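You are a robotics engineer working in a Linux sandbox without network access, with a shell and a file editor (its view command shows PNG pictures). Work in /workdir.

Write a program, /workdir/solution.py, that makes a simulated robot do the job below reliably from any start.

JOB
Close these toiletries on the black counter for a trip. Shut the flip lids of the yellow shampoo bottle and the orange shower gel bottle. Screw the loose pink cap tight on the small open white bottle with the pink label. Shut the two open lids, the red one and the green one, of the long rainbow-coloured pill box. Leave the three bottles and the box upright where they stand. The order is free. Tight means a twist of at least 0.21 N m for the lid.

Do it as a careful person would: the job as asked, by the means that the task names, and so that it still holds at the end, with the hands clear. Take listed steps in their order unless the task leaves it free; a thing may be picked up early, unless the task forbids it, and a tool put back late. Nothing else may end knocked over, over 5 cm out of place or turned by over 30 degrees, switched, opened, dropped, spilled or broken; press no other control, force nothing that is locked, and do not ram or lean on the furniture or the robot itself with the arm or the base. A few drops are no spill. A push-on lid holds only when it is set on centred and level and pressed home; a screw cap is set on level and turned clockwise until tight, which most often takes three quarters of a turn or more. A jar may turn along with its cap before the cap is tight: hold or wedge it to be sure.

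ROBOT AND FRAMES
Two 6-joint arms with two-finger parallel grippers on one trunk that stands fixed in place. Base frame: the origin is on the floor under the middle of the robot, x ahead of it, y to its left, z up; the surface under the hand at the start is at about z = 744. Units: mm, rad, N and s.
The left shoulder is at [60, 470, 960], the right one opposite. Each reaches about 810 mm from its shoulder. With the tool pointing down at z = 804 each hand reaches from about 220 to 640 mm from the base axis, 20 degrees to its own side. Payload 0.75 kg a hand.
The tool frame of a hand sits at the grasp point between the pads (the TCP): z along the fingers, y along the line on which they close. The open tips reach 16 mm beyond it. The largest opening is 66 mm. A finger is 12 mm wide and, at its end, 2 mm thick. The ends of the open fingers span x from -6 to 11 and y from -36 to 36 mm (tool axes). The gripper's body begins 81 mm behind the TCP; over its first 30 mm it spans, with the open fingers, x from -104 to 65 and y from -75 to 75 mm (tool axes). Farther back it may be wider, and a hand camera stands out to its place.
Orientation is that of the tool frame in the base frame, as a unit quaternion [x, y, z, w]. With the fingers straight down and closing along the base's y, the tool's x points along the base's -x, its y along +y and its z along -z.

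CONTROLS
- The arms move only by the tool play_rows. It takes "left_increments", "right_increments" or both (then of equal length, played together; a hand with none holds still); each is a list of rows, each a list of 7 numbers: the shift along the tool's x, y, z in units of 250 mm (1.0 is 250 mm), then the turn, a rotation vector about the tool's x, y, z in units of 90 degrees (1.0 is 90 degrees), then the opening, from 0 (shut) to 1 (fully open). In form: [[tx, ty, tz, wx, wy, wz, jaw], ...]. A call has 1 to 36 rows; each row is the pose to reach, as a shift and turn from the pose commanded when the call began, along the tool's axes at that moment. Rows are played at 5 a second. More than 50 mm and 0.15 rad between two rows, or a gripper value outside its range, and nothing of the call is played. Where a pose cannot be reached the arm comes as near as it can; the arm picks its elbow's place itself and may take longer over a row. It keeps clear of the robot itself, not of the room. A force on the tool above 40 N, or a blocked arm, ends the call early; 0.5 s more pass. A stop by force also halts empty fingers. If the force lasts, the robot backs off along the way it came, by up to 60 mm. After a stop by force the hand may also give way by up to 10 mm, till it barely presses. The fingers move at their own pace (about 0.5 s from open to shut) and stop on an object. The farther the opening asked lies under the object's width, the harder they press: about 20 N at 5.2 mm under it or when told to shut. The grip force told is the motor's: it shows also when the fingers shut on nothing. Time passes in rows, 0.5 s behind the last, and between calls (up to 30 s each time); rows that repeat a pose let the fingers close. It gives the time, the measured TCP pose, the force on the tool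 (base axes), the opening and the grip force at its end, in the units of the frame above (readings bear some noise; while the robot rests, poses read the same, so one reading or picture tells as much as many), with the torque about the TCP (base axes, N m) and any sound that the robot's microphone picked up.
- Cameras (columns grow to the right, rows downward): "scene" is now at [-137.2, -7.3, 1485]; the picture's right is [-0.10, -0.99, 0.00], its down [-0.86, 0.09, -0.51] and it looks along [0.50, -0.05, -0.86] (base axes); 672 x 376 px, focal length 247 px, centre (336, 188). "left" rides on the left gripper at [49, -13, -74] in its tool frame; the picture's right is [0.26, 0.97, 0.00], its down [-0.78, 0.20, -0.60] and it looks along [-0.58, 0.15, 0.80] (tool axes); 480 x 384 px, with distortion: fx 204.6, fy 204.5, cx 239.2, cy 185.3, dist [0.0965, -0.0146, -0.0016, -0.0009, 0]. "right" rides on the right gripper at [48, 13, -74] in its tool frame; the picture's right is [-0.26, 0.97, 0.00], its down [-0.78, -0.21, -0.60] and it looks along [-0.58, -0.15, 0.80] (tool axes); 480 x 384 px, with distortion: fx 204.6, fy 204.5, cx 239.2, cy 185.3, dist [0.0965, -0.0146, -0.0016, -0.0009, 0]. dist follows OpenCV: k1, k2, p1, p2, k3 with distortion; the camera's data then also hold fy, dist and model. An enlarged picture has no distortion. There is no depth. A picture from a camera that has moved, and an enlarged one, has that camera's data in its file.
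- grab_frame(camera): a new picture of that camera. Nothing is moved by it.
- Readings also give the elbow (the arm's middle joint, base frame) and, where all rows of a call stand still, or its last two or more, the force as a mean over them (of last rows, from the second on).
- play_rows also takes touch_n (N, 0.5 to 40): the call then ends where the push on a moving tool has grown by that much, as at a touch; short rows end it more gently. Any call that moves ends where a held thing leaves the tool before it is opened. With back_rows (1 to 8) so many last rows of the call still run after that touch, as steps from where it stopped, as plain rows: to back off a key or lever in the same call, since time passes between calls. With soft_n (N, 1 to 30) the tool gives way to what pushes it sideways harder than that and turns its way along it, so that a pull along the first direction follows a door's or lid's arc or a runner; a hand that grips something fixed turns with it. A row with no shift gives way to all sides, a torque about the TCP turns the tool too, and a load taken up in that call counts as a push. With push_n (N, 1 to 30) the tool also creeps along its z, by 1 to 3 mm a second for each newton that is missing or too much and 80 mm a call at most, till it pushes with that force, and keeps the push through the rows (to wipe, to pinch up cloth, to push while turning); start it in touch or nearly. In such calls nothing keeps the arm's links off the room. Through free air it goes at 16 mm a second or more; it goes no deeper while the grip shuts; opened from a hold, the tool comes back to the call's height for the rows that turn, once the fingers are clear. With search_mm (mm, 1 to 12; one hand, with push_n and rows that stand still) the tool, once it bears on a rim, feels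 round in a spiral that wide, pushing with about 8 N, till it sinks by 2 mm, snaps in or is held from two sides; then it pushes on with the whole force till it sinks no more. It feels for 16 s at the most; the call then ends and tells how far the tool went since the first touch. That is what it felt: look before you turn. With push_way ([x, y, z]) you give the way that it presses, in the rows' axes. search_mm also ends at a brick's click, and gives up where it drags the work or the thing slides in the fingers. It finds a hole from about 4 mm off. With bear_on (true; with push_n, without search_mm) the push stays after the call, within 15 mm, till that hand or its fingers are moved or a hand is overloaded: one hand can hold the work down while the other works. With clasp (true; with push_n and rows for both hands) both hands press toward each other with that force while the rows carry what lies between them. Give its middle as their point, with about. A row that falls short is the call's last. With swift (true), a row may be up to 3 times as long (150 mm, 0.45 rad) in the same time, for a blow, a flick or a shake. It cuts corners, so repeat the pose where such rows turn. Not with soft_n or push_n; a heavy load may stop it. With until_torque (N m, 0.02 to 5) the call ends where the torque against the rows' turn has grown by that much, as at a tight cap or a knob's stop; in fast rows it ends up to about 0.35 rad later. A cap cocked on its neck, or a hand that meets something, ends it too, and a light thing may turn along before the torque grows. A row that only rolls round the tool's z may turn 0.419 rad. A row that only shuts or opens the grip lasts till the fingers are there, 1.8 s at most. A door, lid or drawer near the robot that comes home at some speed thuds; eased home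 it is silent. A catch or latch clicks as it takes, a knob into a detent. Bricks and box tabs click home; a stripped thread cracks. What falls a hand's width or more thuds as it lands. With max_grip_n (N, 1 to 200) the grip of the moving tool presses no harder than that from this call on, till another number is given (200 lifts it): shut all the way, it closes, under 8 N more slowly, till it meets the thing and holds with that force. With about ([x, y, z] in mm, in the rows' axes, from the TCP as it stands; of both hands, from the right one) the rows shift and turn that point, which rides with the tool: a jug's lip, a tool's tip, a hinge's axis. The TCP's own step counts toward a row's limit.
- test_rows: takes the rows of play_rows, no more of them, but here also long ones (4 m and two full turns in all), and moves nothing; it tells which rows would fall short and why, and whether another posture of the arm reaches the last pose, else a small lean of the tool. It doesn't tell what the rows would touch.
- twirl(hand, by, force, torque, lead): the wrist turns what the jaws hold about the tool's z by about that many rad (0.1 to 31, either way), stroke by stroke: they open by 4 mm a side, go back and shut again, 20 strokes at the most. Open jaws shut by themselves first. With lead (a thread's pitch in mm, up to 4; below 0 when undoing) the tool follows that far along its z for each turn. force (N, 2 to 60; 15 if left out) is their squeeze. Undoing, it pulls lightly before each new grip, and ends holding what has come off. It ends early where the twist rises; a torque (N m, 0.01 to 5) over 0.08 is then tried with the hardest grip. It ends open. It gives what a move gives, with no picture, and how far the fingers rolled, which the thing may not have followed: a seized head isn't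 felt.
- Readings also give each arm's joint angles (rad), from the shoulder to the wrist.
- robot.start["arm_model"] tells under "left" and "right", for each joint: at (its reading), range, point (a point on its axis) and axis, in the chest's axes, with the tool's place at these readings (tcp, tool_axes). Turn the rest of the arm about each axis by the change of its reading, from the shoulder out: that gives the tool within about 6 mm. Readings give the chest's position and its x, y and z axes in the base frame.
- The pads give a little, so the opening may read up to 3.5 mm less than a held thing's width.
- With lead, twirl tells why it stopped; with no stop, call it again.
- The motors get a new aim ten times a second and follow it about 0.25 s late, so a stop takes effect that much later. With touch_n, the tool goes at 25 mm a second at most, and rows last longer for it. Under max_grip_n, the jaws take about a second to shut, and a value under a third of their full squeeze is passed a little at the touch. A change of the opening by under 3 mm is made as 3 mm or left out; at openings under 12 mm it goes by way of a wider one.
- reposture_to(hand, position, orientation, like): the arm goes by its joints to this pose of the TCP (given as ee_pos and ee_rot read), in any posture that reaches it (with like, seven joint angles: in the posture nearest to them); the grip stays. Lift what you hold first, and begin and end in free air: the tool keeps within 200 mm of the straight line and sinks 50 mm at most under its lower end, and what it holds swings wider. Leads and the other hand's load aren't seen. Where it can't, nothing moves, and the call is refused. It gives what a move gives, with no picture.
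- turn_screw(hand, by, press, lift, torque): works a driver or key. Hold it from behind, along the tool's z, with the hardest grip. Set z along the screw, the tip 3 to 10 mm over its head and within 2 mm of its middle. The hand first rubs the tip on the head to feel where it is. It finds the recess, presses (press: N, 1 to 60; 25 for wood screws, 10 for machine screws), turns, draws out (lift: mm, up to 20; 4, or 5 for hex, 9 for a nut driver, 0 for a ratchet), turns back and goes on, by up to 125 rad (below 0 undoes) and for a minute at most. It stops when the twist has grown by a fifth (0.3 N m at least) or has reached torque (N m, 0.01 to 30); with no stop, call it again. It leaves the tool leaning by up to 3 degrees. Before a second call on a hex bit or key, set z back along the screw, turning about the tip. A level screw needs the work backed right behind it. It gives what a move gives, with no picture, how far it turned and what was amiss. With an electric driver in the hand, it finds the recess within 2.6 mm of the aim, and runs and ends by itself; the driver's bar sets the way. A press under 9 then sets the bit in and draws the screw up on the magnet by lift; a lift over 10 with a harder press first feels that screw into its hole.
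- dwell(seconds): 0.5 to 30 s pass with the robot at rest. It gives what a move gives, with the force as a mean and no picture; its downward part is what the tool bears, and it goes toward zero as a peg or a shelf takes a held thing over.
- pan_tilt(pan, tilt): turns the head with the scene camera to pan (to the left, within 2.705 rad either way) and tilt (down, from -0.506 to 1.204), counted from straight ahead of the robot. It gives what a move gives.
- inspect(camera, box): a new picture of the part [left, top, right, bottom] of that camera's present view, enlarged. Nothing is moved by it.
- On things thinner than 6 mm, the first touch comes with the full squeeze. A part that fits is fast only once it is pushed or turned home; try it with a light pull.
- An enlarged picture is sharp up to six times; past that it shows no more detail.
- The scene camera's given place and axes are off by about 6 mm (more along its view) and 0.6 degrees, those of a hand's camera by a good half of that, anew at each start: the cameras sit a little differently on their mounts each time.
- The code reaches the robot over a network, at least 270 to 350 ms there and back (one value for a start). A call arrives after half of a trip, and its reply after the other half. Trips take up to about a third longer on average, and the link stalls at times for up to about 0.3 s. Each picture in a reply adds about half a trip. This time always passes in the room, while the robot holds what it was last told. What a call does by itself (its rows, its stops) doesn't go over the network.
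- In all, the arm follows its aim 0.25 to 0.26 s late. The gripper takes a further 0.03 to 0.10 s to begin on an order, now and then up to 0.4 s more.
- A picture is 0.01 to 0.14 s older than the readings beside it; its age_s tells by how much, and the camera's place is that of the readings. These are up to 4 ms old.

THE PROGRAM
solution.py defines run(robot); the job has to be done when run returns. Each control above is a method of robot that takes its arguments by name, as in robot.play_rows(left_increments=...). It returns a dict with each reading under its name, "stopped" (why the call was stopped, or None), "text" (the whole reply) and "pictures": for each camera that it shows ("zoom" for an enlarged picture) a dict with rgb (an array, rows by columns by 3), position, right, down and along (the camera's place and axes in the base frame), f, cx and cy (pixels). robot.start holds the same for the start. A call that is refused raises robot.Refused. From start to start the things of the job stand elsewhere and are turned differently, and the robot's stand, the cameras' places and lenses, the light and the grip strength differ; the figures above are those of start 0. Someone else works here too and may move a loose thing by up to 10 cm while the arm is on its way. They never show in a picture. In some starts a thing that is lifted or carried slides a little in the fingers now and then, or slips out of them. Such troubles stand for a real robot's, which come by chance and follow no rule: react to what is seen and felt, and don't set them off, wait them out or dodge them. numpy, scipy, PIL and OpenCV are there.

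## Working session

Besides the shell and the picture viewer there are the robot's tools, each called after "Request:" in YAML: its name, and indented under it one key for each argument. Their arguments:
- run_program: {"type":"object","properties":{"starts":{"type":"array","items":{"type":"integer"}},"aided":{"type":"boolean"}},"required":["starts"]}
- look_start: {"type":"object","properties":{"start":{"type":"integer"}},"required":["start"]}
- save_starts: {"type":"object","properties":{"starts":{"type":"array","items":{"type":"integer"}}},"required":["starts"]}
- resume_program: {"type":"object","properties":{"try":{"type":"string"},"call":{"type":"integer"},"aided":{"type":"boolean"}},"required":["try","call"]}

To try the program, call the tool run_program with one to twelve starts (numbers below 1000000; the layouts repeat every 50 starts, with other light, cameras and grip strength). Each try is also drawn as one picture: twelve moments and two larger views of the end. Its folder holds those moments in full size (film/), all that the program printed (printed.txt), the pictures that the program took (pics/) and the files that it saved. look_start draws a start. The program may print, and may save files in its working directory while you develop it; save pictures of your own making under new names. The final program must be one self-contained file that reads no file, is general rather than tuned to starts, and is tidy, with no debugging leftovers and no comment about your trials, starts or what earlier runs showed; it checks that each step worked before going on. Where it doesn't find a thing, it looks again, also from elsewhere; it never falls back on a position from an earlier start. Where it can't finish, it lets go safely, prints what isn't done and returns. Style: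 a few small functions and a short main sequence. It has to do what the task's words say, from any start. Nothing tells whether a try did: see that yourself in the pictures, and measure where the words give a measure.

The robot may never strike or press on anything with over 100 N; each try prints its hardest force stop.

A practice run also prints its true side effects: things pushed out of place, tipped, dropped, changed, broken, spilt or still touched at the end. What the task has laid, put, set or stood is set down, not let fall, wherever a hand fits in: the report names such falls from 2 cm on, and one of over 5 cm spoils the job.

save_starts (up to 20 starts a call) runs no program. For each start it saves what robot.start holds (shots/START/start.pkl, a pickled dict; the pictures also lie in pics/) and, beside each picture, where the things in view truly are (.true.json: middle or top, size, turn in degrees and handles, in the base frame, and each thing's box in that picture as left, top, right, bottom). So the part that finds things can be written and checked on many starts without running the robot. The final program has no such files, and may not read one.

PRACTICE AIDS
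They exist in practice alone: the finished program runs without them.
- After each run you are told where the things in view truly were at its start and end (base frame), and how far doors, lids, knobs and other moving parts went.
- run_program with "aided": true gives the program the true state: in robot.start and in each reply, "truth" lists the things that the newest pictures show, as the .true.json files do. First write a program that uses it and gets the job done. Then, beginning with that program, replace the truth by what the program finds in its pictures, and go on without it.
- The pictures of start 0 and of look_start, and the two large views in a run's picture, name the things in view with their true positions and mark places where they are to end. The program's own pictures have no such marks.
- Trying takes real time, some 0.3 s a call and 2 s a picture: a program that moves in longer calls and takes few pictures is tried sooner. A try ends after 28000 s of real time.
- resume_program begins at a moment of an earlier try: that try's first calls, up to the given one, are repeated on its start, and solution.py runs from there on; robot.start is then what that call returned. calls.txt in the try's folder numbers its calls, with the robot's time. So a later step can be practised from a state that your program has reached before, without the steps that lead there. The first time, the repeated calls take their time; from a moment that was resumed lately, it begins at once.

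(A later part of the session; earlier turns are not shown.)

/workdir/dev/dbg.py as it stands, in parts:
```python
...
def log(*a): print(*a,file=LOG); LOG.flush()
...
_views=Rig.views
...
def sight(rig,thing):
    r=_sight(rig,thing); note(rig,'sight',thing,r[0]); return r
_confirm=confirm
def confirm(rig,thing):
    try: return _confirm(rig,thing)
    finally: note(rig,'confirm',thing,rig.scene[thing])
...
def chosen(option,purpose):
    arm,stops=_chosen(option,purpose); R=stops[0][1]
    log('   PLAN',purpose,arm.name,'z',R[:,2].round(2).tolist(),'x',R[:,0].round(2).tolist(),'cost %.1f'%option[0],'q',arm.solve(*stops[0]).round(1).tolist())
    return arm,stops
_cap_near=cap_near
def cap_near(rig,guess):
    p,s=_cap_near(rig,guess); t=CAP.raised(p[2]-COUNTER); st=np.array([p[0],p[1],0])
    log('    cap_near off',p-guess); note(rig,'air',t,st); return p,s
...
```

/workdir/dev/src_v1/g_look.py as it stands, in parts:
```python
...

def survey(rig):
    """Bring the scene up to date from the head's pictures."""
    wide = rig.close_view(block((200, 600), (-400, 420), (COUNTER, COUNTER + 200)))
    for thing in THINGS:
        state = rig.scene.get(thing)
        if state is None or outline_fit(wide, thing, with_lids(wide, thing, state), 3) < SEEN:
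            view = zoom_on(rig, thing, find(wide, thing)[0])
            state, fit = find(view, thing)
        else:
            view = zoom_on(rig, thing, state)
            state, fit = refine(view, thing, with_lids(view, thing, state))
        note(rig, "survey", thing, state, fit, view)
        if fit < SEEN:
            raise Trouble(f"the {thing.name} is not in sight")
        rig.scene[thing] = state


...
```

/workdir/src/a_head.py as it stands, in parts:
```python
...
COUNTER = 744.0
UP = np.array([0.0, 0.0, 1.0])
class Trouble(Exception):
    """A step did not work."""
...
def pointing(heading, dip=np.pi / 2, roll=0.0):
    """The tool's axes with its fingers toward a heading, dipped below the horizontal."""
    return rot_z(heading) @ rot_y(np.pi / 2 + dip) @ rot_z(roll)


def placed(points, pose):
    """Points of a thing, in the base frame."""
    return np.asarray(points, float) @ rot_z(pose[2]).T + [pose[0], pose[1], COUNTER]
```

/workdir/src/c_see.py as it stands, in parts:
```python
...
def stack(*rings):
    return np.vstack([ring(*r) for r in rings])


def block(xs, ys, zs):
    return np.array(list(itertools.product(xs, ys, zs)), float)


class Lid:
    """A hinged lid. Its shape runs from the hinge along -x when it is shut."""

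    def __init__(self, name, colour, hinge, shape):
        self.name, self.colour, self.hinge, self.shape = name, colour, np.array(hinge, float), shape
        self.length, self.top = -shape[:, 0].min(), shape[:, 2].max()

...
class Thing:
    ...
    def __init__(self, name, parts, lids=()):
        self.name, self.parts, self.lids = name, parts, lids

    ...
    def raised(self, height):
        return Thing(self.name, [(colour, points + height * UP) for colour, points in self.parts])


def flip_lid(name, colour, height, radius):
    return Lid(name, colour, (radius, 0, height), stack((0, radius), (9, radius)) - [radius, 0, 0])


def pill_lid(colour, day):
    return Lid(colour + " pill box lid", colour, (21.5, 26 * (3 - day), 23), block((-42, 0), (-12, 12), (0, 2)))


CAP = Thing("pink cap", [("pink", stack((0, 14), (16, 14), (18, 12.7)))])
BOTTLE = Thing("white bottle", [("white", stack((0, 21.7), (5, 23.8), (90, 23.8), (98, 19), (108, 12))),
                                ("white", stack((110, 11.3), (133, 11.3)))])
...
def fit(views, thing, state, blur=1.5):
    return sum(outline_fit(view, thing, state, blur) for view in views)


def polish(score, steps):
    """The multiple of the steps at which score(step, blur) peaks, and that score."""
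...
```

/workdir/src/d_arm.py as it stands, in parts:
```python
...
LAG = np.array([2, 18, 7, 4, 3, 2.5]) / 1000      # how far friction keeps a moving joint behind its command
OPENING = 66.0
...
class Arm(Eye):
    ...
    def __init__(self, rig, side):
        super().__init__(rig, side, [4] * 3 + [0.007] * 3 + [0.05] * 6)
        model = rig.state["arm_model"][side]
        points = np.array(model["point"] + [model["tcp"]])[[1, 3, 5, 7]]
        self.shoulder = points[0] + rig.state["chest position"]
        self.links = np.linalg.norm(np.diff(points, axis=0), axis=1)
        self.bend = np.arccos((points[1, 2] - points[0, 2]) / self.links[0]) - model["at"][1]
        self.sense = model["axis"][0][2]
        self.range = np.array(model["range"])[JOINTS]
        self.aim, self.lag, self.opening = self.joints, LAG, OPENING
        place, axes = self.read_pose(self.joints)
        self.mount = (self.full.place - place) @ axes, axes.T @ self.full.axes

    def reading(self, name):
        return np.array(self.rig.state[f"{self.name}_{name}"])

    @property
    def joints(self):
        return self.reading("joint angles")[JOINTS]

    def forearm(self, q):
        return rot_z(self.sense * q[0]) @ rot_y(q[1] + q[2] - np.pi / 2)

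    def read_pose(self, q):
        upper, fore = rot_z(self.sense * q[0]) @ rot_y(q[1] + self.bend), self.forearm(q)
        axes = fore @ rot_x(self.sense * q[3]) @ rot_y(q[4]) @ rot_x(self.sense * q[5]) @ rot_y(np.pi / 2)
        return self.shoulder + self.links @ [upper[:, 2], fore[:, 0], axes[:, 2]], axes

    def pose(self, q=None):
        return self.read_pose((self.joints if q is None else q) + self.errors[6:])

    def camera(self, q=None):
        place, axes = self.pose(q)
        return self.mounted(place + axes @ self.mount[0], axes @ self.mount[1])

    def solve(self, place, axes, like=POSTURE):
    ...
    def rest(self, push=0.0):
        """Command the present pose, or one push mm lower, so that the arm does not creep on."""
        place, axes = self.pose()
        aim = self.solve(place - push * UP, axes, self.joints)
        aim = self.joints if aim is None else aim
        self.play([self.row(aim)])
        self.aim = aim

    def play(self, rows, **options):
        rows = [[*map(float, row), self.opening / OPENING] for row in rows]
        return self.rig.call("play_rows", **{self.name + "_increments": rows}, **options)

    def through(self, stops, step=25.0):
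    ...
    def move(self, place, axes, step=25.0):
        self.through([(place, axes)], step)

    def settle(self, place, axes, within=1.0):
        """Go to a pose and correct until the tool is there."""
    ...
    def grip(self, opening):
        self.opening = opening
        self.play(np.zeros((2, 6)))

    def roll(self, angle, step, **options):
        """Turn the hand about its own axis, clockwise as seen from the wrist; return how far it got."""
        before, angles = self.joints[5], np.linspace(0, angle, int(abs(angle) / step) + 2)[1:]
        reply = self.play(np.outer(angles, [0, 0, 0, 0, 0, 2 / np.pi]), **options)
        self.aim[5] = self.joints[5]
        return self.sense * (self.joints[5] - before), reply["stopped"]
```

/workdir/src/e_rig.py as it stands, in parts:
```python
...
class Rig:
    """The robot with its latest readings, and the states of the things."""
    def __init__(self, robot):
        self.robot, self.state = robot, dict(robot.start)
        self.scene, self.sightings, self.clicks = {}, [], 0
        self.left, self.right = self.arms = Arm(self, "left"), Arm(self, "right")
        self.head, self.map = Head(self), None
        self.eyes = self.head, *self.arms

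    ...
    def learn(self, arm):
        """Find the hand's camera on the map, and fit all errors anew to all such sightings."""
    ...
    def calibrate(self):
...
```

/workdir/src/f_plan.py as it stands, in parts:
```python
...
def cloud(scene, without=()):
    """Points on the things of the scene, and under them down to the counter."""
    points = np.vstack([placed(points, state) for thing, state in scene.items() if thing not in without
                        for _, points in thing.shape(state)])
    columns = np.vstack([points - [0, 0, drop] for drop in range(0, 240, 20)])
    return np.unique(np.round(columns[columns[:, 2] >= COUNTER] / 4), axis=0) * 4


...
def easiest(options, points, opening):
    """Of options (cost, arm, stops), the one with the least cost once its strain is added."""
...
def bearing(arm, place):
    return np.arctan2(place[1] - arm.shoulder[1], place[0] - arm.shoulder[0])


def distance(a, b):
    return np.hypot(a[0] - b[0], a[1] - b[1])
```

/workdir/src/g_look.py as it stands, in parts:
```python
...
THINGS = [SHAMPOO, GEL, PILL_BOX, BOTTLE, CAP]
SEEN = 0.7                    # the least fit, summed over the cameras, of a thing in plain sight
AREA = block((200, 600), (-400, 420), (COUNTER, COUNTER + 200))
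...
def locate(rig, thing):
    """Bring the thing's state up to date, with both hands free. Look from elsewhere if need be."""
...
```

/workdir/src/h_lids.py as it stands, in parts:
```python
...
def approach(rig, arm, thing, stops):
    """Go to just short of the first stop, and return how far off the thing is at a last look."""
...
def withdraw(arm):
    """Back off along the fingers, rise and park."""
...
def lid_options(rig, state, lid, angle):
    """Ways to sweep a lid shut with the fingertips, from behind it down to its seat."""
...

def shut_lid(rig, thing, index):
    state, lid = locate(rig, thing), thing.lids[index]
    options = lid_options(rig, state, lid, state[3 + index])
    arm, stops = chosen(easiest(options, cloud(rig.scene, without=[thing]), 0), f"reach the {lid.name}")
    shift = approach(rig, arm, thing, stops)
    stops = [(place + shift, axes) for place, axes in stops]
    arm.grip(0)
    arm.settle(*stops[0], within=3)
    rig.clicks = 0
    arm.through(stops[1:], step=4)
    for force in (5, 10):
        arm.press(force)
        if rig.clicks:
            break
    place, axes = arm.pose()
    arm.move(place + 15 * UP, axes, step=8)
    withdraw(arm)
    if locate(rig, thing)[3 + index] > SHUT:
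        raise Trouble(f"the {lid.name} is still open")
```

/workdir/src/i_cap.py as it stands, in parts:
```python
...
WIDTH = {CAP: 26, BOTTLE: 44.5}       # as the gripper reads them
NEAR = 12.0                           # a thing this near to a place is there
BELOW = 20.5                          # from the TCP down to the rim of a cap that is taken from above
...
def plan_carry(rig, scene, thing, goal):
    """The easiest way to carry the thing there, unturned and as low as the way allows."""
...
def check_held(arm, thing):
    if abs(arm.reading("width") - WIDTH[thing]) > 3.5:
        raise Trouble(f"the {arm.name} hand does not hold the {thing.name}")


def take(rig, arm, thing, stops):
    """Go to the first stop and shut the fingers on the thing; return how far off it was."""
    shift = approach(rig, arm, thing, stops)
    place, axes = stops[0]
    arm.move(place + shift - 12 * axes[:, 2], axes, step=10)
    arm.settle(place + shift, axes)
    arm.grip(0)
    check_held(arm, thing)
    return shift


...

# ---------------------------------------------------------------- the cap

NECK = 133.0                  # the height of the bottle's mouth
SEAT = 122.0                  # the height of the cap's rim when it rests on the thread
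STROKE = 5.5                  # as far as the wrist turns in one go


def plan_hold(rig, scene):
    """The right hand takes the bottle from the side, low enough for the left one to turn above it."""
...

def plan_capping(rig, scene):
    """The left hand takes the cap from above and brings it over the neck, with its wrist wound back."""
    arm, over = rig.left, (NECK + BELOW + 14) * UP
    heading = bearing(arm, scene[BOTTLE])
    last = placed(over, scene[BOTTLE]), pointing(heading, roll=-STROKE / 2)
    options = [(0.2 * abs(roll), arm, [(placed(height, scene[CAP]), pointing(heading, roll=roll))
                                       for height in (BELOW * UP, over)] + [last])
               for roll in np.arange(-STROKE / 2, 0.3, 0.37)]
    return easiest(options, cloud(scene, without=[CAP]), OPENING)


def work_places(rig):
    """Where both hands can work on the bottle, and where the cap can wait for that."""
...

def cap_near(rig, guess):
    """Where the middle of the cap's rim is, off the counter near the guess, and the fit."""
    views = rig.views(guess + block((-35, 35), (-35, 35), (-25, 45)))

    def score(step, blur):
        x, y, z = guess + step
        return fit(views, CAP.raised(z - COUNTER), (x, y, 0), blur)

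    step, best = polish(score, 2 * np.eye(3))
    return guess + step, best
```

Request:
run_program:
  starts: [59]
  aided: true

```text
start 59: the program ran to its end; ended at 428 s after 280 calls; force stops 0; side effects: nail remover was pushed out of place; picture: runs/020_start59/film.png
truly, at the start (base frame, mm): junior shampoo bottle flip lid middle [460.0, 290.0, 958.0], turned to 50.0 degrees (shut 0.0, open 150.0); shower gel bottle flip lid middle [440.0, -170.0, 938.0], turned to 50.0 degrees (shut 0.0, open 150.0); polish remover bottle middle [496.0, 69.0, 810.0], turned -105.0 degrees; flip middle [323.0, -216.0, 789.0], turned to 80.0 degrees (shut 0.0, open 125.0); flip middle [334.0, -138.0, 789.0], turned to 80.0 degrees (shut 0.0, open 125.0); shower gel bottle middle [430.0, -170.0, 832.0], turned -90.0 degrees; flip middle [357.0, -115.0, 768.0], turned to -0.0 degrees (shut 0.0, open 125.0); flip middle [360.0, -90.0, 768.0], turned to -0.0 degrees (shut 0.0, open 125.0); flip middle [349.0, -167.0, 768.0], turned to -0.0 degrees (shut 0.0, open 125.0); lid middle [340.0, 90.0, 753.0], turned -90.0 degrees; flip middle [364.0, -64.0, 768.0], turned to -0.0 degrees (shut 0.0, open 125.0); flip middle [345.0, -193.0, 768.0], turned to -0.0 degrees (shut 0.0, open 125.0); pill box middle [352.0, -141.0, 755.0], turned 82.0 degrees; junior shampoo bottle middle [450.0, 290.0, 841.0], turned -90.0 degrees; tumbler middle [590.0, 60.0, 790.0], turned -90.0 degrees
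truly, at the end (base frame, mm): junior shampoo bottle flip lid middle [460.0, 290.0, 958.0], turned to 50.0 degrees (shut 0.0, open 150.0); shower gel bottle flip lid middle [440.0, -170.0, 938.0], turned to 50.0 degrees (shut 0.0, open 150.0); polish remover bottle middle [339.0, 123.0, 810.0], turned -115.0 degrees; flip middle [323.0, -216.0, 789.0], turned to 80.0 degrees (shut 0.0, open 125.0); flip middle [334.0, -138.0, 789.0], turned to 80.0 degrees (shut 0.0, open 125.0); junior shampoo bottle middle [450.0, 290.0, 841.0], turned -90.0 degrees; lid middle [339.0, 123.0, 871.0], turned 140.0 degrees; flip middle [345.0, -193.0, 768.0], turned to -0.0 degrees (shut 0.0, open 125.0); shower gel bottle middle [430.0, -170.0, 832.0], turned -90.0 degrees; spare pump head middle [572.0, 449.0, 895.0], slid to -0.0 (shut 0.0, open 11.0); flip middle [349.0, -167.0, 768.0], turned to -0.0 degrees (shut 0.0, open 125.0); pill box middle [352.0, -141.0, 755.0], turned 82.0 degrees; spare pump middle [580.0, 450.0, 813.0], turned -82.0 degrees; flip middle [357.0, -115.0, 768.0], turned to -0.0 degrees (shut 0.0, open 125.0); flip middle [360.0, -90.0, 768.0], turned to -0.0 degrees (shut 0.0, open 125.0)
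truly, parts that move: junior shampoo bottle flip lid turns from 0 (shut) to 150 (open) degrees: 50 at the start, 50 to 50 on the way, 50 at the end; shower gel bottle flip lid turns from 0 (shut) to 150 (open) degrees: 50 at the start, 50 to 50 on the way, 50 at the end; flip turns from 0 (shut) to 125 (open) degrees: 80 at the start, 80 to 80 on the way, 80 at the end; flip turns from 0 (shut) to 125 (open) degrees: 80 at the start, 80 to 80 on the way, 80 at the end; flip turns from 0 (shut) to 125 (open) degrees: -0 at the start, -0 to -0 on the way, -0 at the end; flip turns from 0 (shut) to 125 (open) degrees: -0 at the start, -0 to -0 on the way, -0 at the end; flip turns from 0 (shut) to 125 (open) degrees: -0 at the start, -0 to -0 on the way, -0 at the end; flip turns from 0 (shut) to 125 (open) degrees: -0 at the start, -0 to -0 on the way, -0 at the end
```

```bash
cd /workdir && awk '/cap_near off/{f=1} f' runs/020_start59/log.txt | sed 's/w 26.[0-9] //; s/{.until_torque.: 0.12}//' | cut -c1-175 | head -n 75
```

```text
    cap_near off [ 0.9 -1.8 -0.9]
    180 air pink cap [337.5 152. ]  [0.18, 0.6, 0.05]
#181 301.5 play_2 l [344.2 131.8 902.2] err [ 0.6  1.1 -1.1] 0.4 tilt 0.4 F [-10.6  13.7  -2.9] Mz -0.11 g 26.7 q6 2.77   
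#182 302.6 play_1 l [344.3 131.7 903.1] err [ 0.6  1.  -0.2] 0.3 tilt 0.3 F [ 13.5 -14.7  -2.2] Mz -0.02 g 26.3 q6 2.77   
#183 303.8 play_1 l [341.6 130.7 904.2] err [-2.1  0.1  0.9] 0.2 tilt 0.0 F [ 0.7 -1.  -7.7] Mz 0.0 g 25.7 q6 2.78   
#184 304.8 play_1 l [343.9 129.5 903.5] err [ 0.3 -1.2  0.1] 0.6 tilt 0.5 F [-11.4  12.3   0. ] Mz 0.0 g 25.7 q6 2.77   
#185 305.9 play_1 l [344.9 130.8 903.6] err [1.2 0.1 0.3] 0.2 tilt 0.1 F [-11.3  13.5  -1.4] Mz 0.03 g 25.7 q6 2.77   
#186 306.9 play_1 l [343.5 130.4 902.8] err [-0.1 -0.3 -0.6] 0.6 tilt 0.4 F [  8.1 -10.5  -3.7] Mz -0.02 g 25.3 q6 2.77   
#187 308.2 play_1 l [343.3 130.9 903.1] err [-0.4  0.2 -0.3] 0.3 tilt 0.3 F [ 13.2 -14.3  -3.5] Mz 0.01 g 25.6 q6 2.77   
#188 309.3 play_1 l [343.2 131.  903.7]  tilt 0.3 F [ 4.1 -3.7 -0.3] Mz -0.05 g 26.3 q6 2.77   
   TRUTH lid [341.0, 129.0, 893.0, 59.0, 0] 
lags [ 2.  21.8  9.1  2.   3.   3.3] [ 2.  18.7  8.5  2.8  2.7  2.7]
#192 313.7 play_9 l [343.2 130.9 885.8] err [-0.4  0.3 -0.5] 0.2 tilt 0.2 F [ 2.8 -4.1  8.2] Mz -0.02 g 26.1 q6 2.77   
   TRUTH polish remover bottle [341.0, 128.0, 811.0, -106.0, 0] 
   TRUTH lid [341.0, 129.0, 875.0, 59.0, 1] 
    cap_near off [-2.   1.3 -2.7]
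    195 air pink cap [342.6 130.2]  [0.03, 0.42, 0.36]
#196 316.5 play_1 l [343.8 130.4 885.3]  tilt 0.3 F [ 4.4 -5.7  7.7] Mz -0.04 g 25.5 q6 2.77   
#197 320.9 play_14 l [345.  130.  885.7]  tilt 0.6 F [ 6.4 -5.4  3.7] Mz 0.1 g 26.0 q6 2.09   
   TRUTH lid [341.0, 128.0, 874.0, 20.0, 0] 
#199 325.1 play_14 l [344.8 129.7 885.1]  tilt 0.8 F [ 4.9 -6.2  2.5] Mz 0.03 g 25.7 q6 1.40   
   TRUTH polish remover bottle [341.0, 128.0, 811.0, -106.0, 1] 
   TRUTH lid [340.0, 128.0, 874.0, -20.0, 1] 
#201 330.9 play_14 l [344.4 129.  884.9]  tilt 0.9 F [  8.6 -10.6   5.1] Mz 0.09 g 26.0 q6 0.71   
   TRUTH polish remover bottle [339.0, 129.0, 811.0, -106.0, 1] 
   TRUTH lid [339.0, 129.0, 873.0, -59.0, 1] 
#203 335.1 play_14 l [342.1 128.7 884.3]  tilt 0.6 F [ 0.5 -3.6  0.3] Mz -0.01 g 25.4 q6 0.02   
   TRUTH polish remover bottle [338.0, 130.0, 811.0, -106.0, 1] 
   TRUTH lid [337.0, 130.0, 873.0, -99.0, 1] 
#205 341.4 play_14 l [341.6 127.9 884.8]  tilt 0.6 F [-4.8  3.9 -2. ] Mz 0.12 g 26.0 q6 -0.66   
   TRUTH polish remover bottle [339.0, 129.0, 812.0, -106.0, 1] 
   TRUTH lid [339.0, 130.0, 873.0, -138.0, 1] 
#207 345.6 play_14 l [341.3 127.7 884.8]  tilt 0.7 F [ 0.3 -4.7  0.2] Mz -0.03 g 25.8 q6 -1.35   
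   TRUTH polish remover bottle [340.0, 129.0, 812.0, -106.0, 1] 
   TRUTH lid [340.0, 130.0, 873.0, -178.0, 1] 
#209 349.5 play_14 l [341.9 128.4 884. ]  tilt 0.6 F [ 4.1 -5.5  1.4] Mz -0.22 g 26.3 q6 -1.62   stopped in row 7 (left hand): the torque grew by the amount asked; the command
   TRUTH polish remover bottle [341.0, 129.0, 812.0, -106.0, 1] 
   TRUTH lid [341.0, 129.0, 873.0, 167.0, 1] 
total 4.388
#214 353.1 play_2 l [340.9 128.2 884.3]  tilt 0.6 F [-2.7  2.3 -1.6] Mz 0.3 g 25.8 q6 -1.64   
   TRUTH polish remover bottle [341.0, 128.0, 812.0, -106.0, 1] 
   TRUTH lid [341.0, 129.0, 873.0, 166.0, 1] 
#217 356.4 play_2 l [341.2 127.8 884. ]  tilt 0.6 F [ 0.8 -0.4  0.2] Mz 0.35 g 25.5 q6 -1.69   
   TRUTH lid [341.0, 129.0, 873.0, 163.0, 1] 
#220 359.7 play_2 l [341.5 127.5 884. ]  tilt 0.7 F [ 0.9  0.5 -0.1] Mz 0.39 g 25.5 q6 -1.73   
   TRUTH lid [341.0, 129.0, 873.0, 161.0, 1] 
#223 363.1 play_2 l [341.  128.  883.4]  tilt 0.6 F [ 3.6 -4.4  0.7] Mz 0.33 g 26.3 q6 -1.78   
   TRUTH lid [341.0, 129.0, 873.0, 158.0, 1] 
#226 366.3 play_2 l [341.3 127.7 883.4]  tilt 0.7 F [ 2.9 -5.4  0.9] Mz 0.32 g 25.8 q6 -1.83   
   TRUTH polish remover bottle [340.0, 128.0, 811.0, -107.0, 1] 
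   TRUTH lid [341.0, 129.0, 873.0, 155.0, 1] 
#229 369.4 play_2 l [341.  127.5 883.4]  tilt 0.8 F [-0.1 -1.4 -0.3] Mz 0.41 g 26.4 q6 -1.88   
   TRUTH polish remover bottle [340.0, 127.0, 811.0, -109.0, 1] 
   TRUTH lid [341.0, 128.0, 872.0, 153.0, 1] 
#232 372.6 play_2 l [340.7 127.  883.4]  tilt 0.9 F [-0.8 -1.9  0.5] Mz 0.35 g 25.9 q6 -1.94   
   TRUTH polish remover bottle [340.0, 127.0, 811.0, -111.0, 1] 
   TRUTH lid [340.0, 128.0, 872.0, 149.0, 1] 
#235 375.8 play_2 l [340.6 127.1 883.4]  tilt 0.9 F [-7.4  6.5 -3.9] Mz 0.51 g 26.6 q6 -1.98   
   TRUTH polish remover bottle [340.0, 127.0, 812.0, -111.0, 1] 
   TRUTH lid [340.0, 128.0, 873.0, 147.0, 1] 
#238 379.1 play_2 l [340.9 127.  884. ]  tilt 0.8 F [-0.3 -1.9 -0.3] Mz 0.37 g 25.8 q6 -2.04   
   TRUTH lid [341.0, 128.0, 873.0, 144.0, 1] 
#241 382.2 play_2 l [341.2 126.7 884. ]  tilt 1.1 F [-1.5 -1.1 -1.6] Mz 0.36 g 25.9 q6 -2.09   
   TRUTH polish remover bottle [340.0, 126.0, 812.0, -114.0, 1] 
   TRUTH lid [340.0, 127.0, 873.0, 141.0, 1] 
#244 385.7 play_2 l [340.1 127.4 884. ]  tilt 1.0 F [-4.2  2.7 -1.6] Mz 0.62 g 26.0 q6 -2.12   
   TRUTH polish remover bottle [339.0, 126.0, 812.0, -115.0, 2] 
   TRUTH lid [340.0, 127.0, 873.0, 140.0, 2] 
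#247 388.9 play_2 l [340.9 127.1 884.2]  tilt 1.0 F [ 0.  -1.  -0.4] Mz 0.5 g 25.8 q6 -2.18   
#250 392.1 play_2 l [340.9 127.6 884.2]  tilt 0.8 F [-6.6  7.3 -4.8] Mz 0.58 g 26.3 q6 -2.23   
   TRUTH lid [339.0, 127.0, 873.0, 140.0, 2] 
#253 395.3 play_2 l [342.5 127.1 884.8]  tilt 1.1 F [ 3.5 -4.2  1.5] Mz 0.45 g 25.8 q6 -2.28   
   TRUTH polish remover bottle [340.0, 125.0, 812.0, -115.0, 2] 
   TRUTH lid [341.0, 127.0, 873.0, 140.0, 2] 
#256 398.5 play_2 l [342.6 127.5 884.2]  tilt 1.0 F [ 3.6 -4.9  1.9] Mz 0.42 g 26.4 q6 -2.34   
```

```bash
cd /workdir && grep -n "heard" runs/020_start59/log.txt | cut -c1-200; tail -n 4 runs/020_start59/log.txt | cut -c1-150; python3 - <<'EOF'
p='src/i_cap.py'; s=open(p).read()
s=s[:s.index('def cap_near')]
old=s[s.index('def take('):s.index('# ---------------------------------------------------------------- the cap')]
new='''def take(rig, arm, thing, stops, mark=None):
    """Shut the fingers on the thing at the first stop, aiming by the mark if it stands on one; lift it to the second."""
    shift = approach(rig, arm, mark or thing, stops)
    stops = [(place + shift, axes) for place, axes in stops[:2]]
    place, axes = stops[0]
    arm.move(place - 12 * axes[:, 2], axes, step=10)
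    arm.settle(place, axes)
    arm.way_back = stops[:0:-1] + stops[:len(stops) - 1]
    arm.grip(0)
    check_held(arm, thing)
    if len(stops) > 1:
        arm.move(*stops[1], step=15)


def release(arm):
    arm.grip(OPENING)
    arm.way_back = None
    withdraw(arm)


def carry(rig, thing, goal):
    """Set the thing down at the goal, unless it is there already."""
    if distance(locate(rig, thing), goal) < NEAR:
        return
    arm, stops = chosen(plan_carry(rig, rig.scene, thing, goal), f"carry the {thing.name}")
    take(rig, arm, thing, stops)
    rig.homes.setdefault(thing, rig.scene[thing])
    arm.move(*stops[2], step=10)
    check_held(arm, thing)
    arm.settle(*stops[2], within=2)
    arm.move(stops[3][0] - UP, stops[3][1], step=3)
    rig.scene[thing] = np.append(goal[:2], 0)
    release(arm)
    if distance(locate(rig, thing), goal) > NEAR:
        raise Trouble(f"the {thing.name} is not where it was to be set down")


'''
s=s.replace(old,new)
s=s.replace('''STROKE = 5.5                  # as far as the wrist turns in one go
''','''STROKE = 5.5                  # as far as the wrist turns in one go
TWIST = 0.3                   # the torque read at a tight cap: 0.21 N m, the wrist's friction and a margin
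''')
s=s.replace('''def plan_capping(rig, scene):
    """The left hand takes the cap from above and brings it over the neck, with its wrist wound back."""
    arm, over = rig.left, (NECK + BELOW + 14) * UP
    heading = bearing(arm, scene[BOTTLE])
    last = placed(over, scene[BOTTLE]), pointing(heading, roll=-STROKE / 2)
    options = [(0.2 * abs(roll), arm, [(placed(height, scene[CAP]), pointing(heading, roll=roll))
                                       for height in (BELOW * UP, over)] + [last])
               for roll in np.arange(-STROKE / 2, 0.3, 0.37)]
    return easiest(options, cloud(scene, without=[CAP]), OPENING)
''','''def cap_pose(rig, spot, height, roll=-STROKE / 2):
    """The left hand's pose with the cap's rim at this height; unless told, with the wrist wound back."""
    return placed((height + BELOW) * UP, spot), pointing(bearing(rig.left, spot), roll=roll)


def plan_capping(rig, scene):
    """The left hand takes the cap from above and brings it over the neck."""
    options = [(0.2 * abs(roll), rig.left, [cap_pose(rig, scene[CAP], height, roll) for height in (0, OVER)]
                + [cap_pose(rig, scene[BOTTLE], OVER)]) for roll in np.arange(-STROKE / 2, 0.1, 0.35)]
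    return easiest(options, cloud(scene, without=[CAP]), OPENING)
''')
s=s.replace('''SEAT = 122.0 ''','''OVER = NECK + 14              # the height at which the cap is carried
SEAT = 122.0 ''')
s+='''def cap_near(rig, guess):
    """Where the middle of the cap's rim is, off the counter near the guess, and the fit."""
    views = rig.views(guess + block((-35, 35), (-35, 35), (-25, 45)))

    def score(step, blur):
        x, y, z = guess + step
        return fit(views, CAP.raised(z - COUNTER), (x, y, 0), blur)

    step, best = polish(score, 2 * np.eye(3))
    return guess + step, best


def cap_on_neck(rig):
    """How far the cap is from its seat on the bottle; infinite if it is not seen there."""
    seat = placed(SEAT * UP, locate(rig, BOTTLE))
    rim, score = cap_near(rig, seat)
    return np.linalg.norm(rim - seat) if score > SEEN else np.inf


def set_on(rig, arm):
    """Look at the neck and at the cap in the fingers, and lower the cap; tell whether it reached the thread."""
    over, axes = cap_pose(rig, rig.scene[BOTTLE], OVER)
    arm.settle(over - 25 * axes[:, 0], axes, within=3)
    rig.learn(arm)
    confirm(rig, BOTTLE)
    check_held(arm, CAP)
    expected = arm.pose()[0] - BELOW * UP
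    rim, score = cap_near(rig, expected)
    if score < 0.5 * SEEN or np.linalg.norm(rim - expected) > 6:
        raise Trouble("the pink cap has slid in the fingers")
    above, seat = (cap_pose(rig, rig.scene[BOTTLE], height)[0] + expected - rim for height in (NECK + 5, SEAT - 1))
    arm.settle(above, axes, within=0.8)
    arm.move(seat, axes, step=2)
    return arm.pose()[0][2] < seat[2] + 5


def regrip(rig, arm):
    """Take the cap on the neck anew with the wrist wound back."""
    arm.grip(WIDTH[CAP] + 14)
    arm.roll(-STROKE / 2 - arm.wound, 0.3)
    arm.settle(*cap_pose(rig, rig.scene[BOTTLE], SEAT - 2))
    arm.grip(0)
    check_held(arm, CAP)


def twist_home(arm):
    """Turn on in small steps against a rising torque; return the torque that was held."""
    torques = []
    while len(torques) < 4 or (len(torques) < 8 and np.mean(torques[-4:]) < 1.2 * TWIST):
        arm.roll(0.05, 0.03)
        torques.append(arm.reading("moment")[2])
    return np.mean(torques[-4:])


def tighten(rig, arm):
    """Turn the cap clockwise until it resists; tell whether it is tight. One that resists too soon is cocked."""
    turned = 0.0
    while turned < 3 * np.pi:
        if arm.wound > STROKE / 2 - 0.45:
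            regrip(rig, arm)
        arm.rest(5)
        before = arm.wound
        resists = arm.roll(min(1.4, STROKE / 2 - 0.35 - before), 0.05, until_torque=0.12)
        tight = resists and twist_home(arm) > TWIST
        turned += arm.wound - before
        if tight:
            return turned > 2.5
    return False


def take_off(rig, arm):
    """Turn the cap back and lift it off the neck."""
    arm.rest(-3)
    arm.roll(-STROKE / 2 - arm.wound, 0.16)
    arm.move(*cap_pose(rig, rig.scene[BOTTLE], OVER), step=4)


def screw_cap(rig):
    on_neck = cap_on_neck(rig) < 15
    if not on_neck:
        locate(rig, CAP)
        spot, wait = work_places(rig)
        carry(rig, CAP, wait)
        carry(rig, BOTTLE, spot)
    holder, hold = chosen(plan_hold(rig, rig.scene), "hold the white bottle")
    take(rig, holder, BOTTLE, hold)
    holder.rest(3)
    if on_neck:
        arm = rig.left
        take(rig, arm, CAP, [cap_pose(rig, rig.scene[BOTTLE], SEAT - 1, STROKE / 2)], mark=BOTTLE)
        take_off(rig, arm)
    else:
        arm, stops = chosen(plan_capping(rig, rig.scene), "take the pink cap")
        take(rig, arm, CAP, stops)
    for _ in range(3):
        if set_on(rig, arm):
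            way_back, arm.way_back = arm.way_back, []
            if tighten(rig, arm):
                break
            arm.way_back = way_back
        take_off(rig, arm)
    else:
        raise Trouble("the pink cap does not go on straight")
    rig.scene.pop(CAP, None)
    release(arm)
    release(holder)
    if cap_on_neck(rig) > 7:
        raise Trouble("the pink cap does not sit on the white bottle")


def put_bottle_back(rig):
    if BOTTLE in rig.homes:
        carry(rig, BOTTLE, rig.homes[BOTTLE])
'''
open(p,'w').write(s)

p='src/d_arm.py'; s=open(p).read()
old=s[s.index('    def roll('):]
new='''    @property
    def wound(self):
        """How far the wrist is turned clockwise from the middle of its range."""
        return self.sense * self.joints[5]

    def roll(self, angle, step, **options):
        """Turn the hand clockwise about its own axis; tell whether that was stopped."""
        angles = np.linspace(0, angle, int(abs(angle) / step) + 2)[1:]
        stopped = self.play(np.outer(angles, [0, 0, 0, 0, 0, 2 / np.pi]), **options)["stopped"]
        self.aim[5] = self.joints[5]
        return bool(stopped)
'''
s=s.replace(old,new)
s=s.replace('''        self.aim, self.lag, self.opening = self.joints, LAG, OPENING
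''','''        self.aim, self.lag, self.opening = self.joints, LAG, OPENING
        self.way_back = None      # while the hand holds a thing: the poses that set it down again
''')
open(p,'w').write(s)

p='src/e_rig.py'; s=open(p).read()
s=s.replace("self.scene, self.sightings, self.clicks = {}, [], 0","self.scene, self.homes, self.sightings, self.clicks = {}, {}, [], 0")
open(p,'w').write(s)

p='src/c_see.py'; s=open(p).read()
s=s.replace('''    def __init__(self, name, colour, hinge, shape):
        self.name, self.colour, self.hinge, self.shape = name, colour, np.array(hinge, float), shape
''','''    def __init__(self, name, colour, hinge, shape, forces):
        self.name, self.colour, self.hinge, self.shape = name, colour, np.array(hinge, float), shape
        self.forces = forces      # to press it home with, one after the other until it clicks
''')
s=s.replace("stack((0, radius), (9, radius)) - [radius, 0, 0])","stack((0, radius), (9, radius)) - [radius, 0, 0], (5, 10, 18, 27))")
s=s.replace('''    return Lid(colour + " pill box lid", colour, (21.5, 26 * (3 - day), 23), block((-42, 0), (-12, 12), (0, 2)))''',
'''    hinge = 21.5, 26 * (3 - day), 23
    return Lid(colour + " pill box lid", colour, hinge, block((-42, 0), (-12, 12), (0, 2)), (5, 10))''')
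open(p,'w').write(s)

p='src/h_lids.py'; s=open(p).read()
s=s.replace("for force in (5, 10):","for force in lid.forces:")
s=s.replace('''def shut_lid(rig, thing, index):
    state, lid = locate(rig, thing), thing.lids[index]
    options = lid_options(rig, state, lid, state[3 + index])
''','''def shut_lid(rig, thing, lid):
    state, index = locate(rig, thing), 3 + thing.lids.index(lid)
    options = lid_options(rig, state, lid, state[index])
''').replace("locate(rig, thing)[3 + index]","locate(rig, thing)[index]")
open(p,'w').write(s)

p='src/g_look.py'; s=open(p).read()
s=s.replace('''def confirm(''','''def survey(rig):
    """Look for those things anew that are no longer where they were."""
    views = rig.views(AREA)
    for thing, known in rig.scene.items():
        if fit(views, thing, known, 4) < SEEN:
            state, score = sight(rig, thing)
            if score > SEEN:
                rig.scene[thing] = state


def confirm(''')
open(p,'w').write(s)
EOF
cat > src/j_main.py <<'EOF'


# ---------------------------------------------------------------- the job

TRIES = 4


def get_ready(rig):
    rig.calibrate()
    for thing in THINGS:
        locate(rig, thing)


def let_go(rig):
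    """Set down whatever is held, and park the hands."""
    for arm in rig.arms:
        for _ in range(3):
            try:
                if arm.way_back and arm.reading("width") > 10:
                    way, arm.way_back = arm.way_back, []
                    place, axes = arm.pose()
                    arm.through([(np.append(place[:2], way[0][0][2]), axes)] + way, step=12)
                (withdraw if arm.way_back is None else release)(arm)
                break
            except Trouble as trouble:
                print(f"While letting go, {trouble}.")


def achieve(rig, step, *arguments):
    """Try a step until it works; tell whether it did."""
    for _ in range(TRIES):
        try:
            survey(rig)
            step(rig, *arguments)
            return True
        except Trouble as trouble:
            print(f"Starting the step over: {trouble}.")
            let_go(rig)
    return False


def run(robot):
    rig = Rig(robot)
    steps = {f"shut the {lid.name}": (shut_lid, thing, lid) for thing in THINGS for lid in thing.lids}
    steps["screw the pink cap tight"] = (screw_cap,)
    steps["stand the white bottle where it was"] = (put_bottle_back,)
    ready = achieve(rig, get_ready)
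    undone = [name for name, step in steps.items() if not (ready and achieve(rig, *step))]
    print("Not done: " + "; ".join(undone) + "." if undone else "Everything is shut.")
EOF
cat >> dev/dbg.py <<'EOF'
_print=print
def print(*a,**k):
    _print(*a,**k)
    if 'file' not in k: log('PRINT',*a)
_survey=survey
def survey(rig):
    _survey(rig)
    log('   SURVEY',{t.name.split()[0]:round(float(fit(rig.area,t,s,4)),2) for t,s in rig.scene.items()})
def _dbg_views(self,points):
    self.last=_views(self,points)
    if points is AREA: self.area=self.last
    return self.last
Rig.views=_dbg_views
_twist_home=twist_home
def twist_home(arm):
    t=_twist_home(arm); log('   TWIST %.2f at %.2f'%(t,arm.wound)); return t
EOF
./mkd.sh
```

```text
   TRUTH lid [339.0, 123.0, 871.0, 140.0, 0] 
    277 sight white bottle [341.6 123.1]  [0.43, 0.32, 0.22]
    cap_near off [ 0.1  0.4 -3.4]
    280 air pink cap [341.7 123.5]  [0.79, 0.5, 0.56]
```

Request:
run_program:
  starts: [50,53]
  aided: true

```text
start 50: the program ran to its end; ended at 644 s after 445 calls; force stops 0; side effects: none; picture: runs/021_start50/film.png
truly, at the start (base frame, mm): junior shampoo bottle flip lid middle [460.0, 290.0, 958.0], turned to 50.0 degrees (shut 0.0, open 150.0); shower gel bottle flip lid middle [440.0, -170.0, 938.0], turned to 50.0 degrees (shut 0.0, open 150.0); polish remover bottle middle [408.0, -47.0, 810.0], turned 97.0 degrees; flip middle [292.0, -178.0, 789.0], turned to 80.0 degrees (shut 0.0, open 125.0); flip middle [279.0, -101.0, 789.0], turned to 80.0 degrees (shut 0.0, open 125.0); shower gel bottle middle [430.0, -170.0, 832.0], turned -90.0 degrees; flip middle [306.0, -149.0, 768.0], turned to -0.0 degrees (shut 0.0, open 125.0); flip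 middle [285.0, -21.0, 768.0], turned to -0.0 degrees (shut 0.0, open 125.0); lid middle [340.0, 90.0, 753.0], turned -90.0 degrees; flip middle [302.0, -124.0, 768.0], turned to -0.0 degrees (shut 0.0, open 125.0); flip middle [290.0, -47.0, 768.0], turned to -0.0 degrees (shut 0.0, open 125.0); flip middle [294.0, -72.0, 768.0], turned to -0.0 degrees (shut 0.0, open 125.0); pill box middle [297.0, -98.0, 755.0], turned 99.0 degrees; junior shampoo bottle middle [450.0, 290.0, 841.0], turned -90.0 degrees; sponge middle [580.0, -140.0, 760.0]; scrubbing brush middle [627.0, -250.0, 786.0], turned 5.0 degrees
truly, at the end (base frame, mm): junior shampoo bottle flip lid middle [450.0, 290.0, 944.0], turned to -0.0 degrees (shut 0.0, open 150.0); shower gel bottle flip lid middle [430.0, -170.0, 924.0], turned to -0.0 degrees (shut 0.0, open 150.0); polish remover bottle middle [409.0, -48.0, 810.0], turned 97.0 degrees; flip middle [313.0, -172.0, 768.0], turned to -0.0 degrees (shut 0.0, open 125.0); flip middle [300.0, -95.0, 768.0], turned to -0.0 degrees (shut 0.0, open 125.0); junior shampoo bottle middle [450.0, 290.0, 841.0], turned -90.0 degrees; shower gel bottle middle [430.0, -170.0, 832.0], turned -90.0 degrees; spare pump head middle [572.0, 449.0, 895.0], slid to -0.0 (shut 0.0, open 11.0); flip middle [309.0, -146.0, 768.0], turned to -0.0 degrees (shut 0.0, open 125.0); flip middle [305.0, -121.0, 768.0], turned to -0.0 degrees (shut 0.0, open 125.0); spare pump middle [580.0, 450.0, 813.0], turned -82.0 degrees; lid middle [409.0, -48.0, 872.0], turned 142.0 degrees; pill box middle [299.0, -95.0, 755.0], turned 99.0 degrees; flip middle [296.0, -69.0, 768.0], turned to -0.0 degrees (shut 0.0, open 125.0)
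truly, parts that move: junior shampoo bottle flip lid turns from 0 (shut) to 150 (open) degrees: 50 at the start, -0 to 50 on the way, -0 at the end; shower gel bottle flip lid turns from 0 (shut) to 150 (open) degrees: 50 at the start, -0 to 50 on the way, -0 at the end; flip turns from 0 (shut) to 125 (open) degrees: 80 at the start, -0 to 80 on the way, -0 at the end; flip turns from 0 (shut) to 125 (open) degrees: 80 at the start, 80 to 80 on the way, 80 at the end; flip turns from 0 (shut) to 125 (open) degrees: -0 at the start, -0 to -0 on the way, -0 at the end; flip turns from 0 (shut) to 125 (open) degrees: -0 at the start, -0 to -0 on the way, -0 at the end; flip turns from 0 (shut) to 125 (open) degrees: -0 at the start, -0 to -0 on the way, -0 at the end; flip turns from 0 (shut) to 125 (open) degrees: -0 at the start, -0 to -0 on the way, -0 at the end
Everything is shut.

start 53: the program ran to its end; ended at 905 s after 617 calls; force stops 0; side effects: none; picture: runs/021_start53/film.png
truly, at the start (base frame, mm): junior shampoo bottle flip lid middle [460.0, 290.0, 958.0], turned to 50.0 degrees (shut 0.0, open 150.0); shower gel bottle flip lid middle [440.0, -170.0, 938.0], turned to 50.0 degrees (shut 0.0, open 150.0); polish remover bottle middle [480.0, 189.0, 810.0], turned 130.0 degrees; flip middle [297.0, -45.0, 789.0], turned to 80.0 degrees (shut 0.0, open 125.0); flip middle [329.0, -116.0, 789.0], turned to 80.0 degrees (shut 0.0, open 125.0); shower gel bottle middle [430.0, -170.0, 832.0], turned -90.0 degrees; flip middle [290.0, -76.0, 768.0], turned to -0.0 degrees (shut 0.0, open 125.0); flip middle [301.0, -100.0, 768.0], turned to -0.0 degrees (shut 0.0, open 125.0); flip middle [323.0, -147.0, 768.0],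 turned to -0.0 degrees (shut 0.0, open 125.0); flip middle [334.0, -171.0, 768.0], turned to -0.0 degrees (shut 0.0, open 125.0); pill box middle [313.0, -123.0, 755.0], turned -65.0 degrees; flip middle [345.0, -194.0, 768.0], turned to -0.0 degrees (shut 0.0, open 125.0); lid middle [340.0, 90.0, 753.0], turned -90.0 degrees; spare pump head middle [572.0, 449.0, 895.0], slid to -0.0 (shut 0.0, open 11.0); spare pump middle [580.0, 450.0, 813.0], turned -82.0 degrees; soap pump head middle [554.0, 939.0, 755.0], slid to -0.0 (shut 0.0, open 11.0)
truly, at the end (base frame, mm): junior shampoo bottle flip lid middle [450.0, 290.0, 944.0], turned to -0.0 degrees (shut 0.0, open 150.0); shower gel bottle flip lid middle [430.0, -170.0, 924.0], turned to -0.0 degrees (shut 0.0, open 150.0); polish remover bottle middle [479.0, 192.0, 810.0], turned 131.0 degrees; flip middle [280.0, -52.0, 768.0], turned to -0.0 degrees (shut 0.0, open 125.0); flip middle [312.0, -123.0, 768.0], turned to -0.0 degrees (shut 0.0, open 125.0); junior shampoo bottle middle [450.0, 290.0, 841.0], turned -90.0 degrees; lid middle [479.0, 192.0, 872.0], turned -115.0 degrees; flip middle [345.0, -194.0, 768.0], turned to -0.0 degrees (shut 0.0, open 125.0); shower gel bottle middle [430.0, -170.0, 832.0], turned -90.0 degrees; spare pump head middle [572.0, 449.0, 895.0], slid to -0.0 (shut 0.0, open 11.0); flip middle [334.0, -170.0, 768.0], turned to -0.0 degrees (shut 0.0, open 125.0); flip middle [323.0, -147.0, 768.0], turned to -0.0 degrees (shut 0.0, open 125.0); spare pump middle [580.0, 450.0, 813.0], turned -82.0 degrees; flip middle [301.0, -99.0, 768.0], turned to -0.0 degrees (shut 0.0, open 125.0); pill box middle [313.0, -123.0, 755.0], turned -65.0 degrees; flip middle [291.0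, -76.0, 768.0], turned to -0.0 degrees (shut 0.0, open 125.0)
truly, parts that move: junior shampoo bottle flip lid turns from 0 (shut) to 150 (open) degrees: 50 at the start, -0 to 50 on the way, -0 at the end; shower gel bottle flip lid turns from 0 (shut) to 150 (open) degrees: 50 at the start, -0 to 50 on the way, -0 at the end; flip turns from 0 (shut) to 125 (open) degrees: 80 at the start, -0 to 80 on the way, -0 at the end; flip turns from 0 (shut) to 125 (open) degrees: 80 at the start, -0 to 80 on the way, -0 at the end; flip turns from 0 (shut) to 125 (open) degrees: -0 at the start, -0 to -0 on the way, -0 at the end; flip turns from 0 (shut) to 125 (open) degrees: -0 at the start, -0 to -0 on the way, -0 at the end; flip turns from 0 (shut) to 125 (open) degrees: -0 at the start, -0 to -0 on the way, -0 at the end; flip turns from 0 (shut) to 125 (open) degrees: -0 at the start, -0 to -0 on the way, -0 at the end
Starting the step over: the pink cap does not go on straight.
Everything is shut.
```

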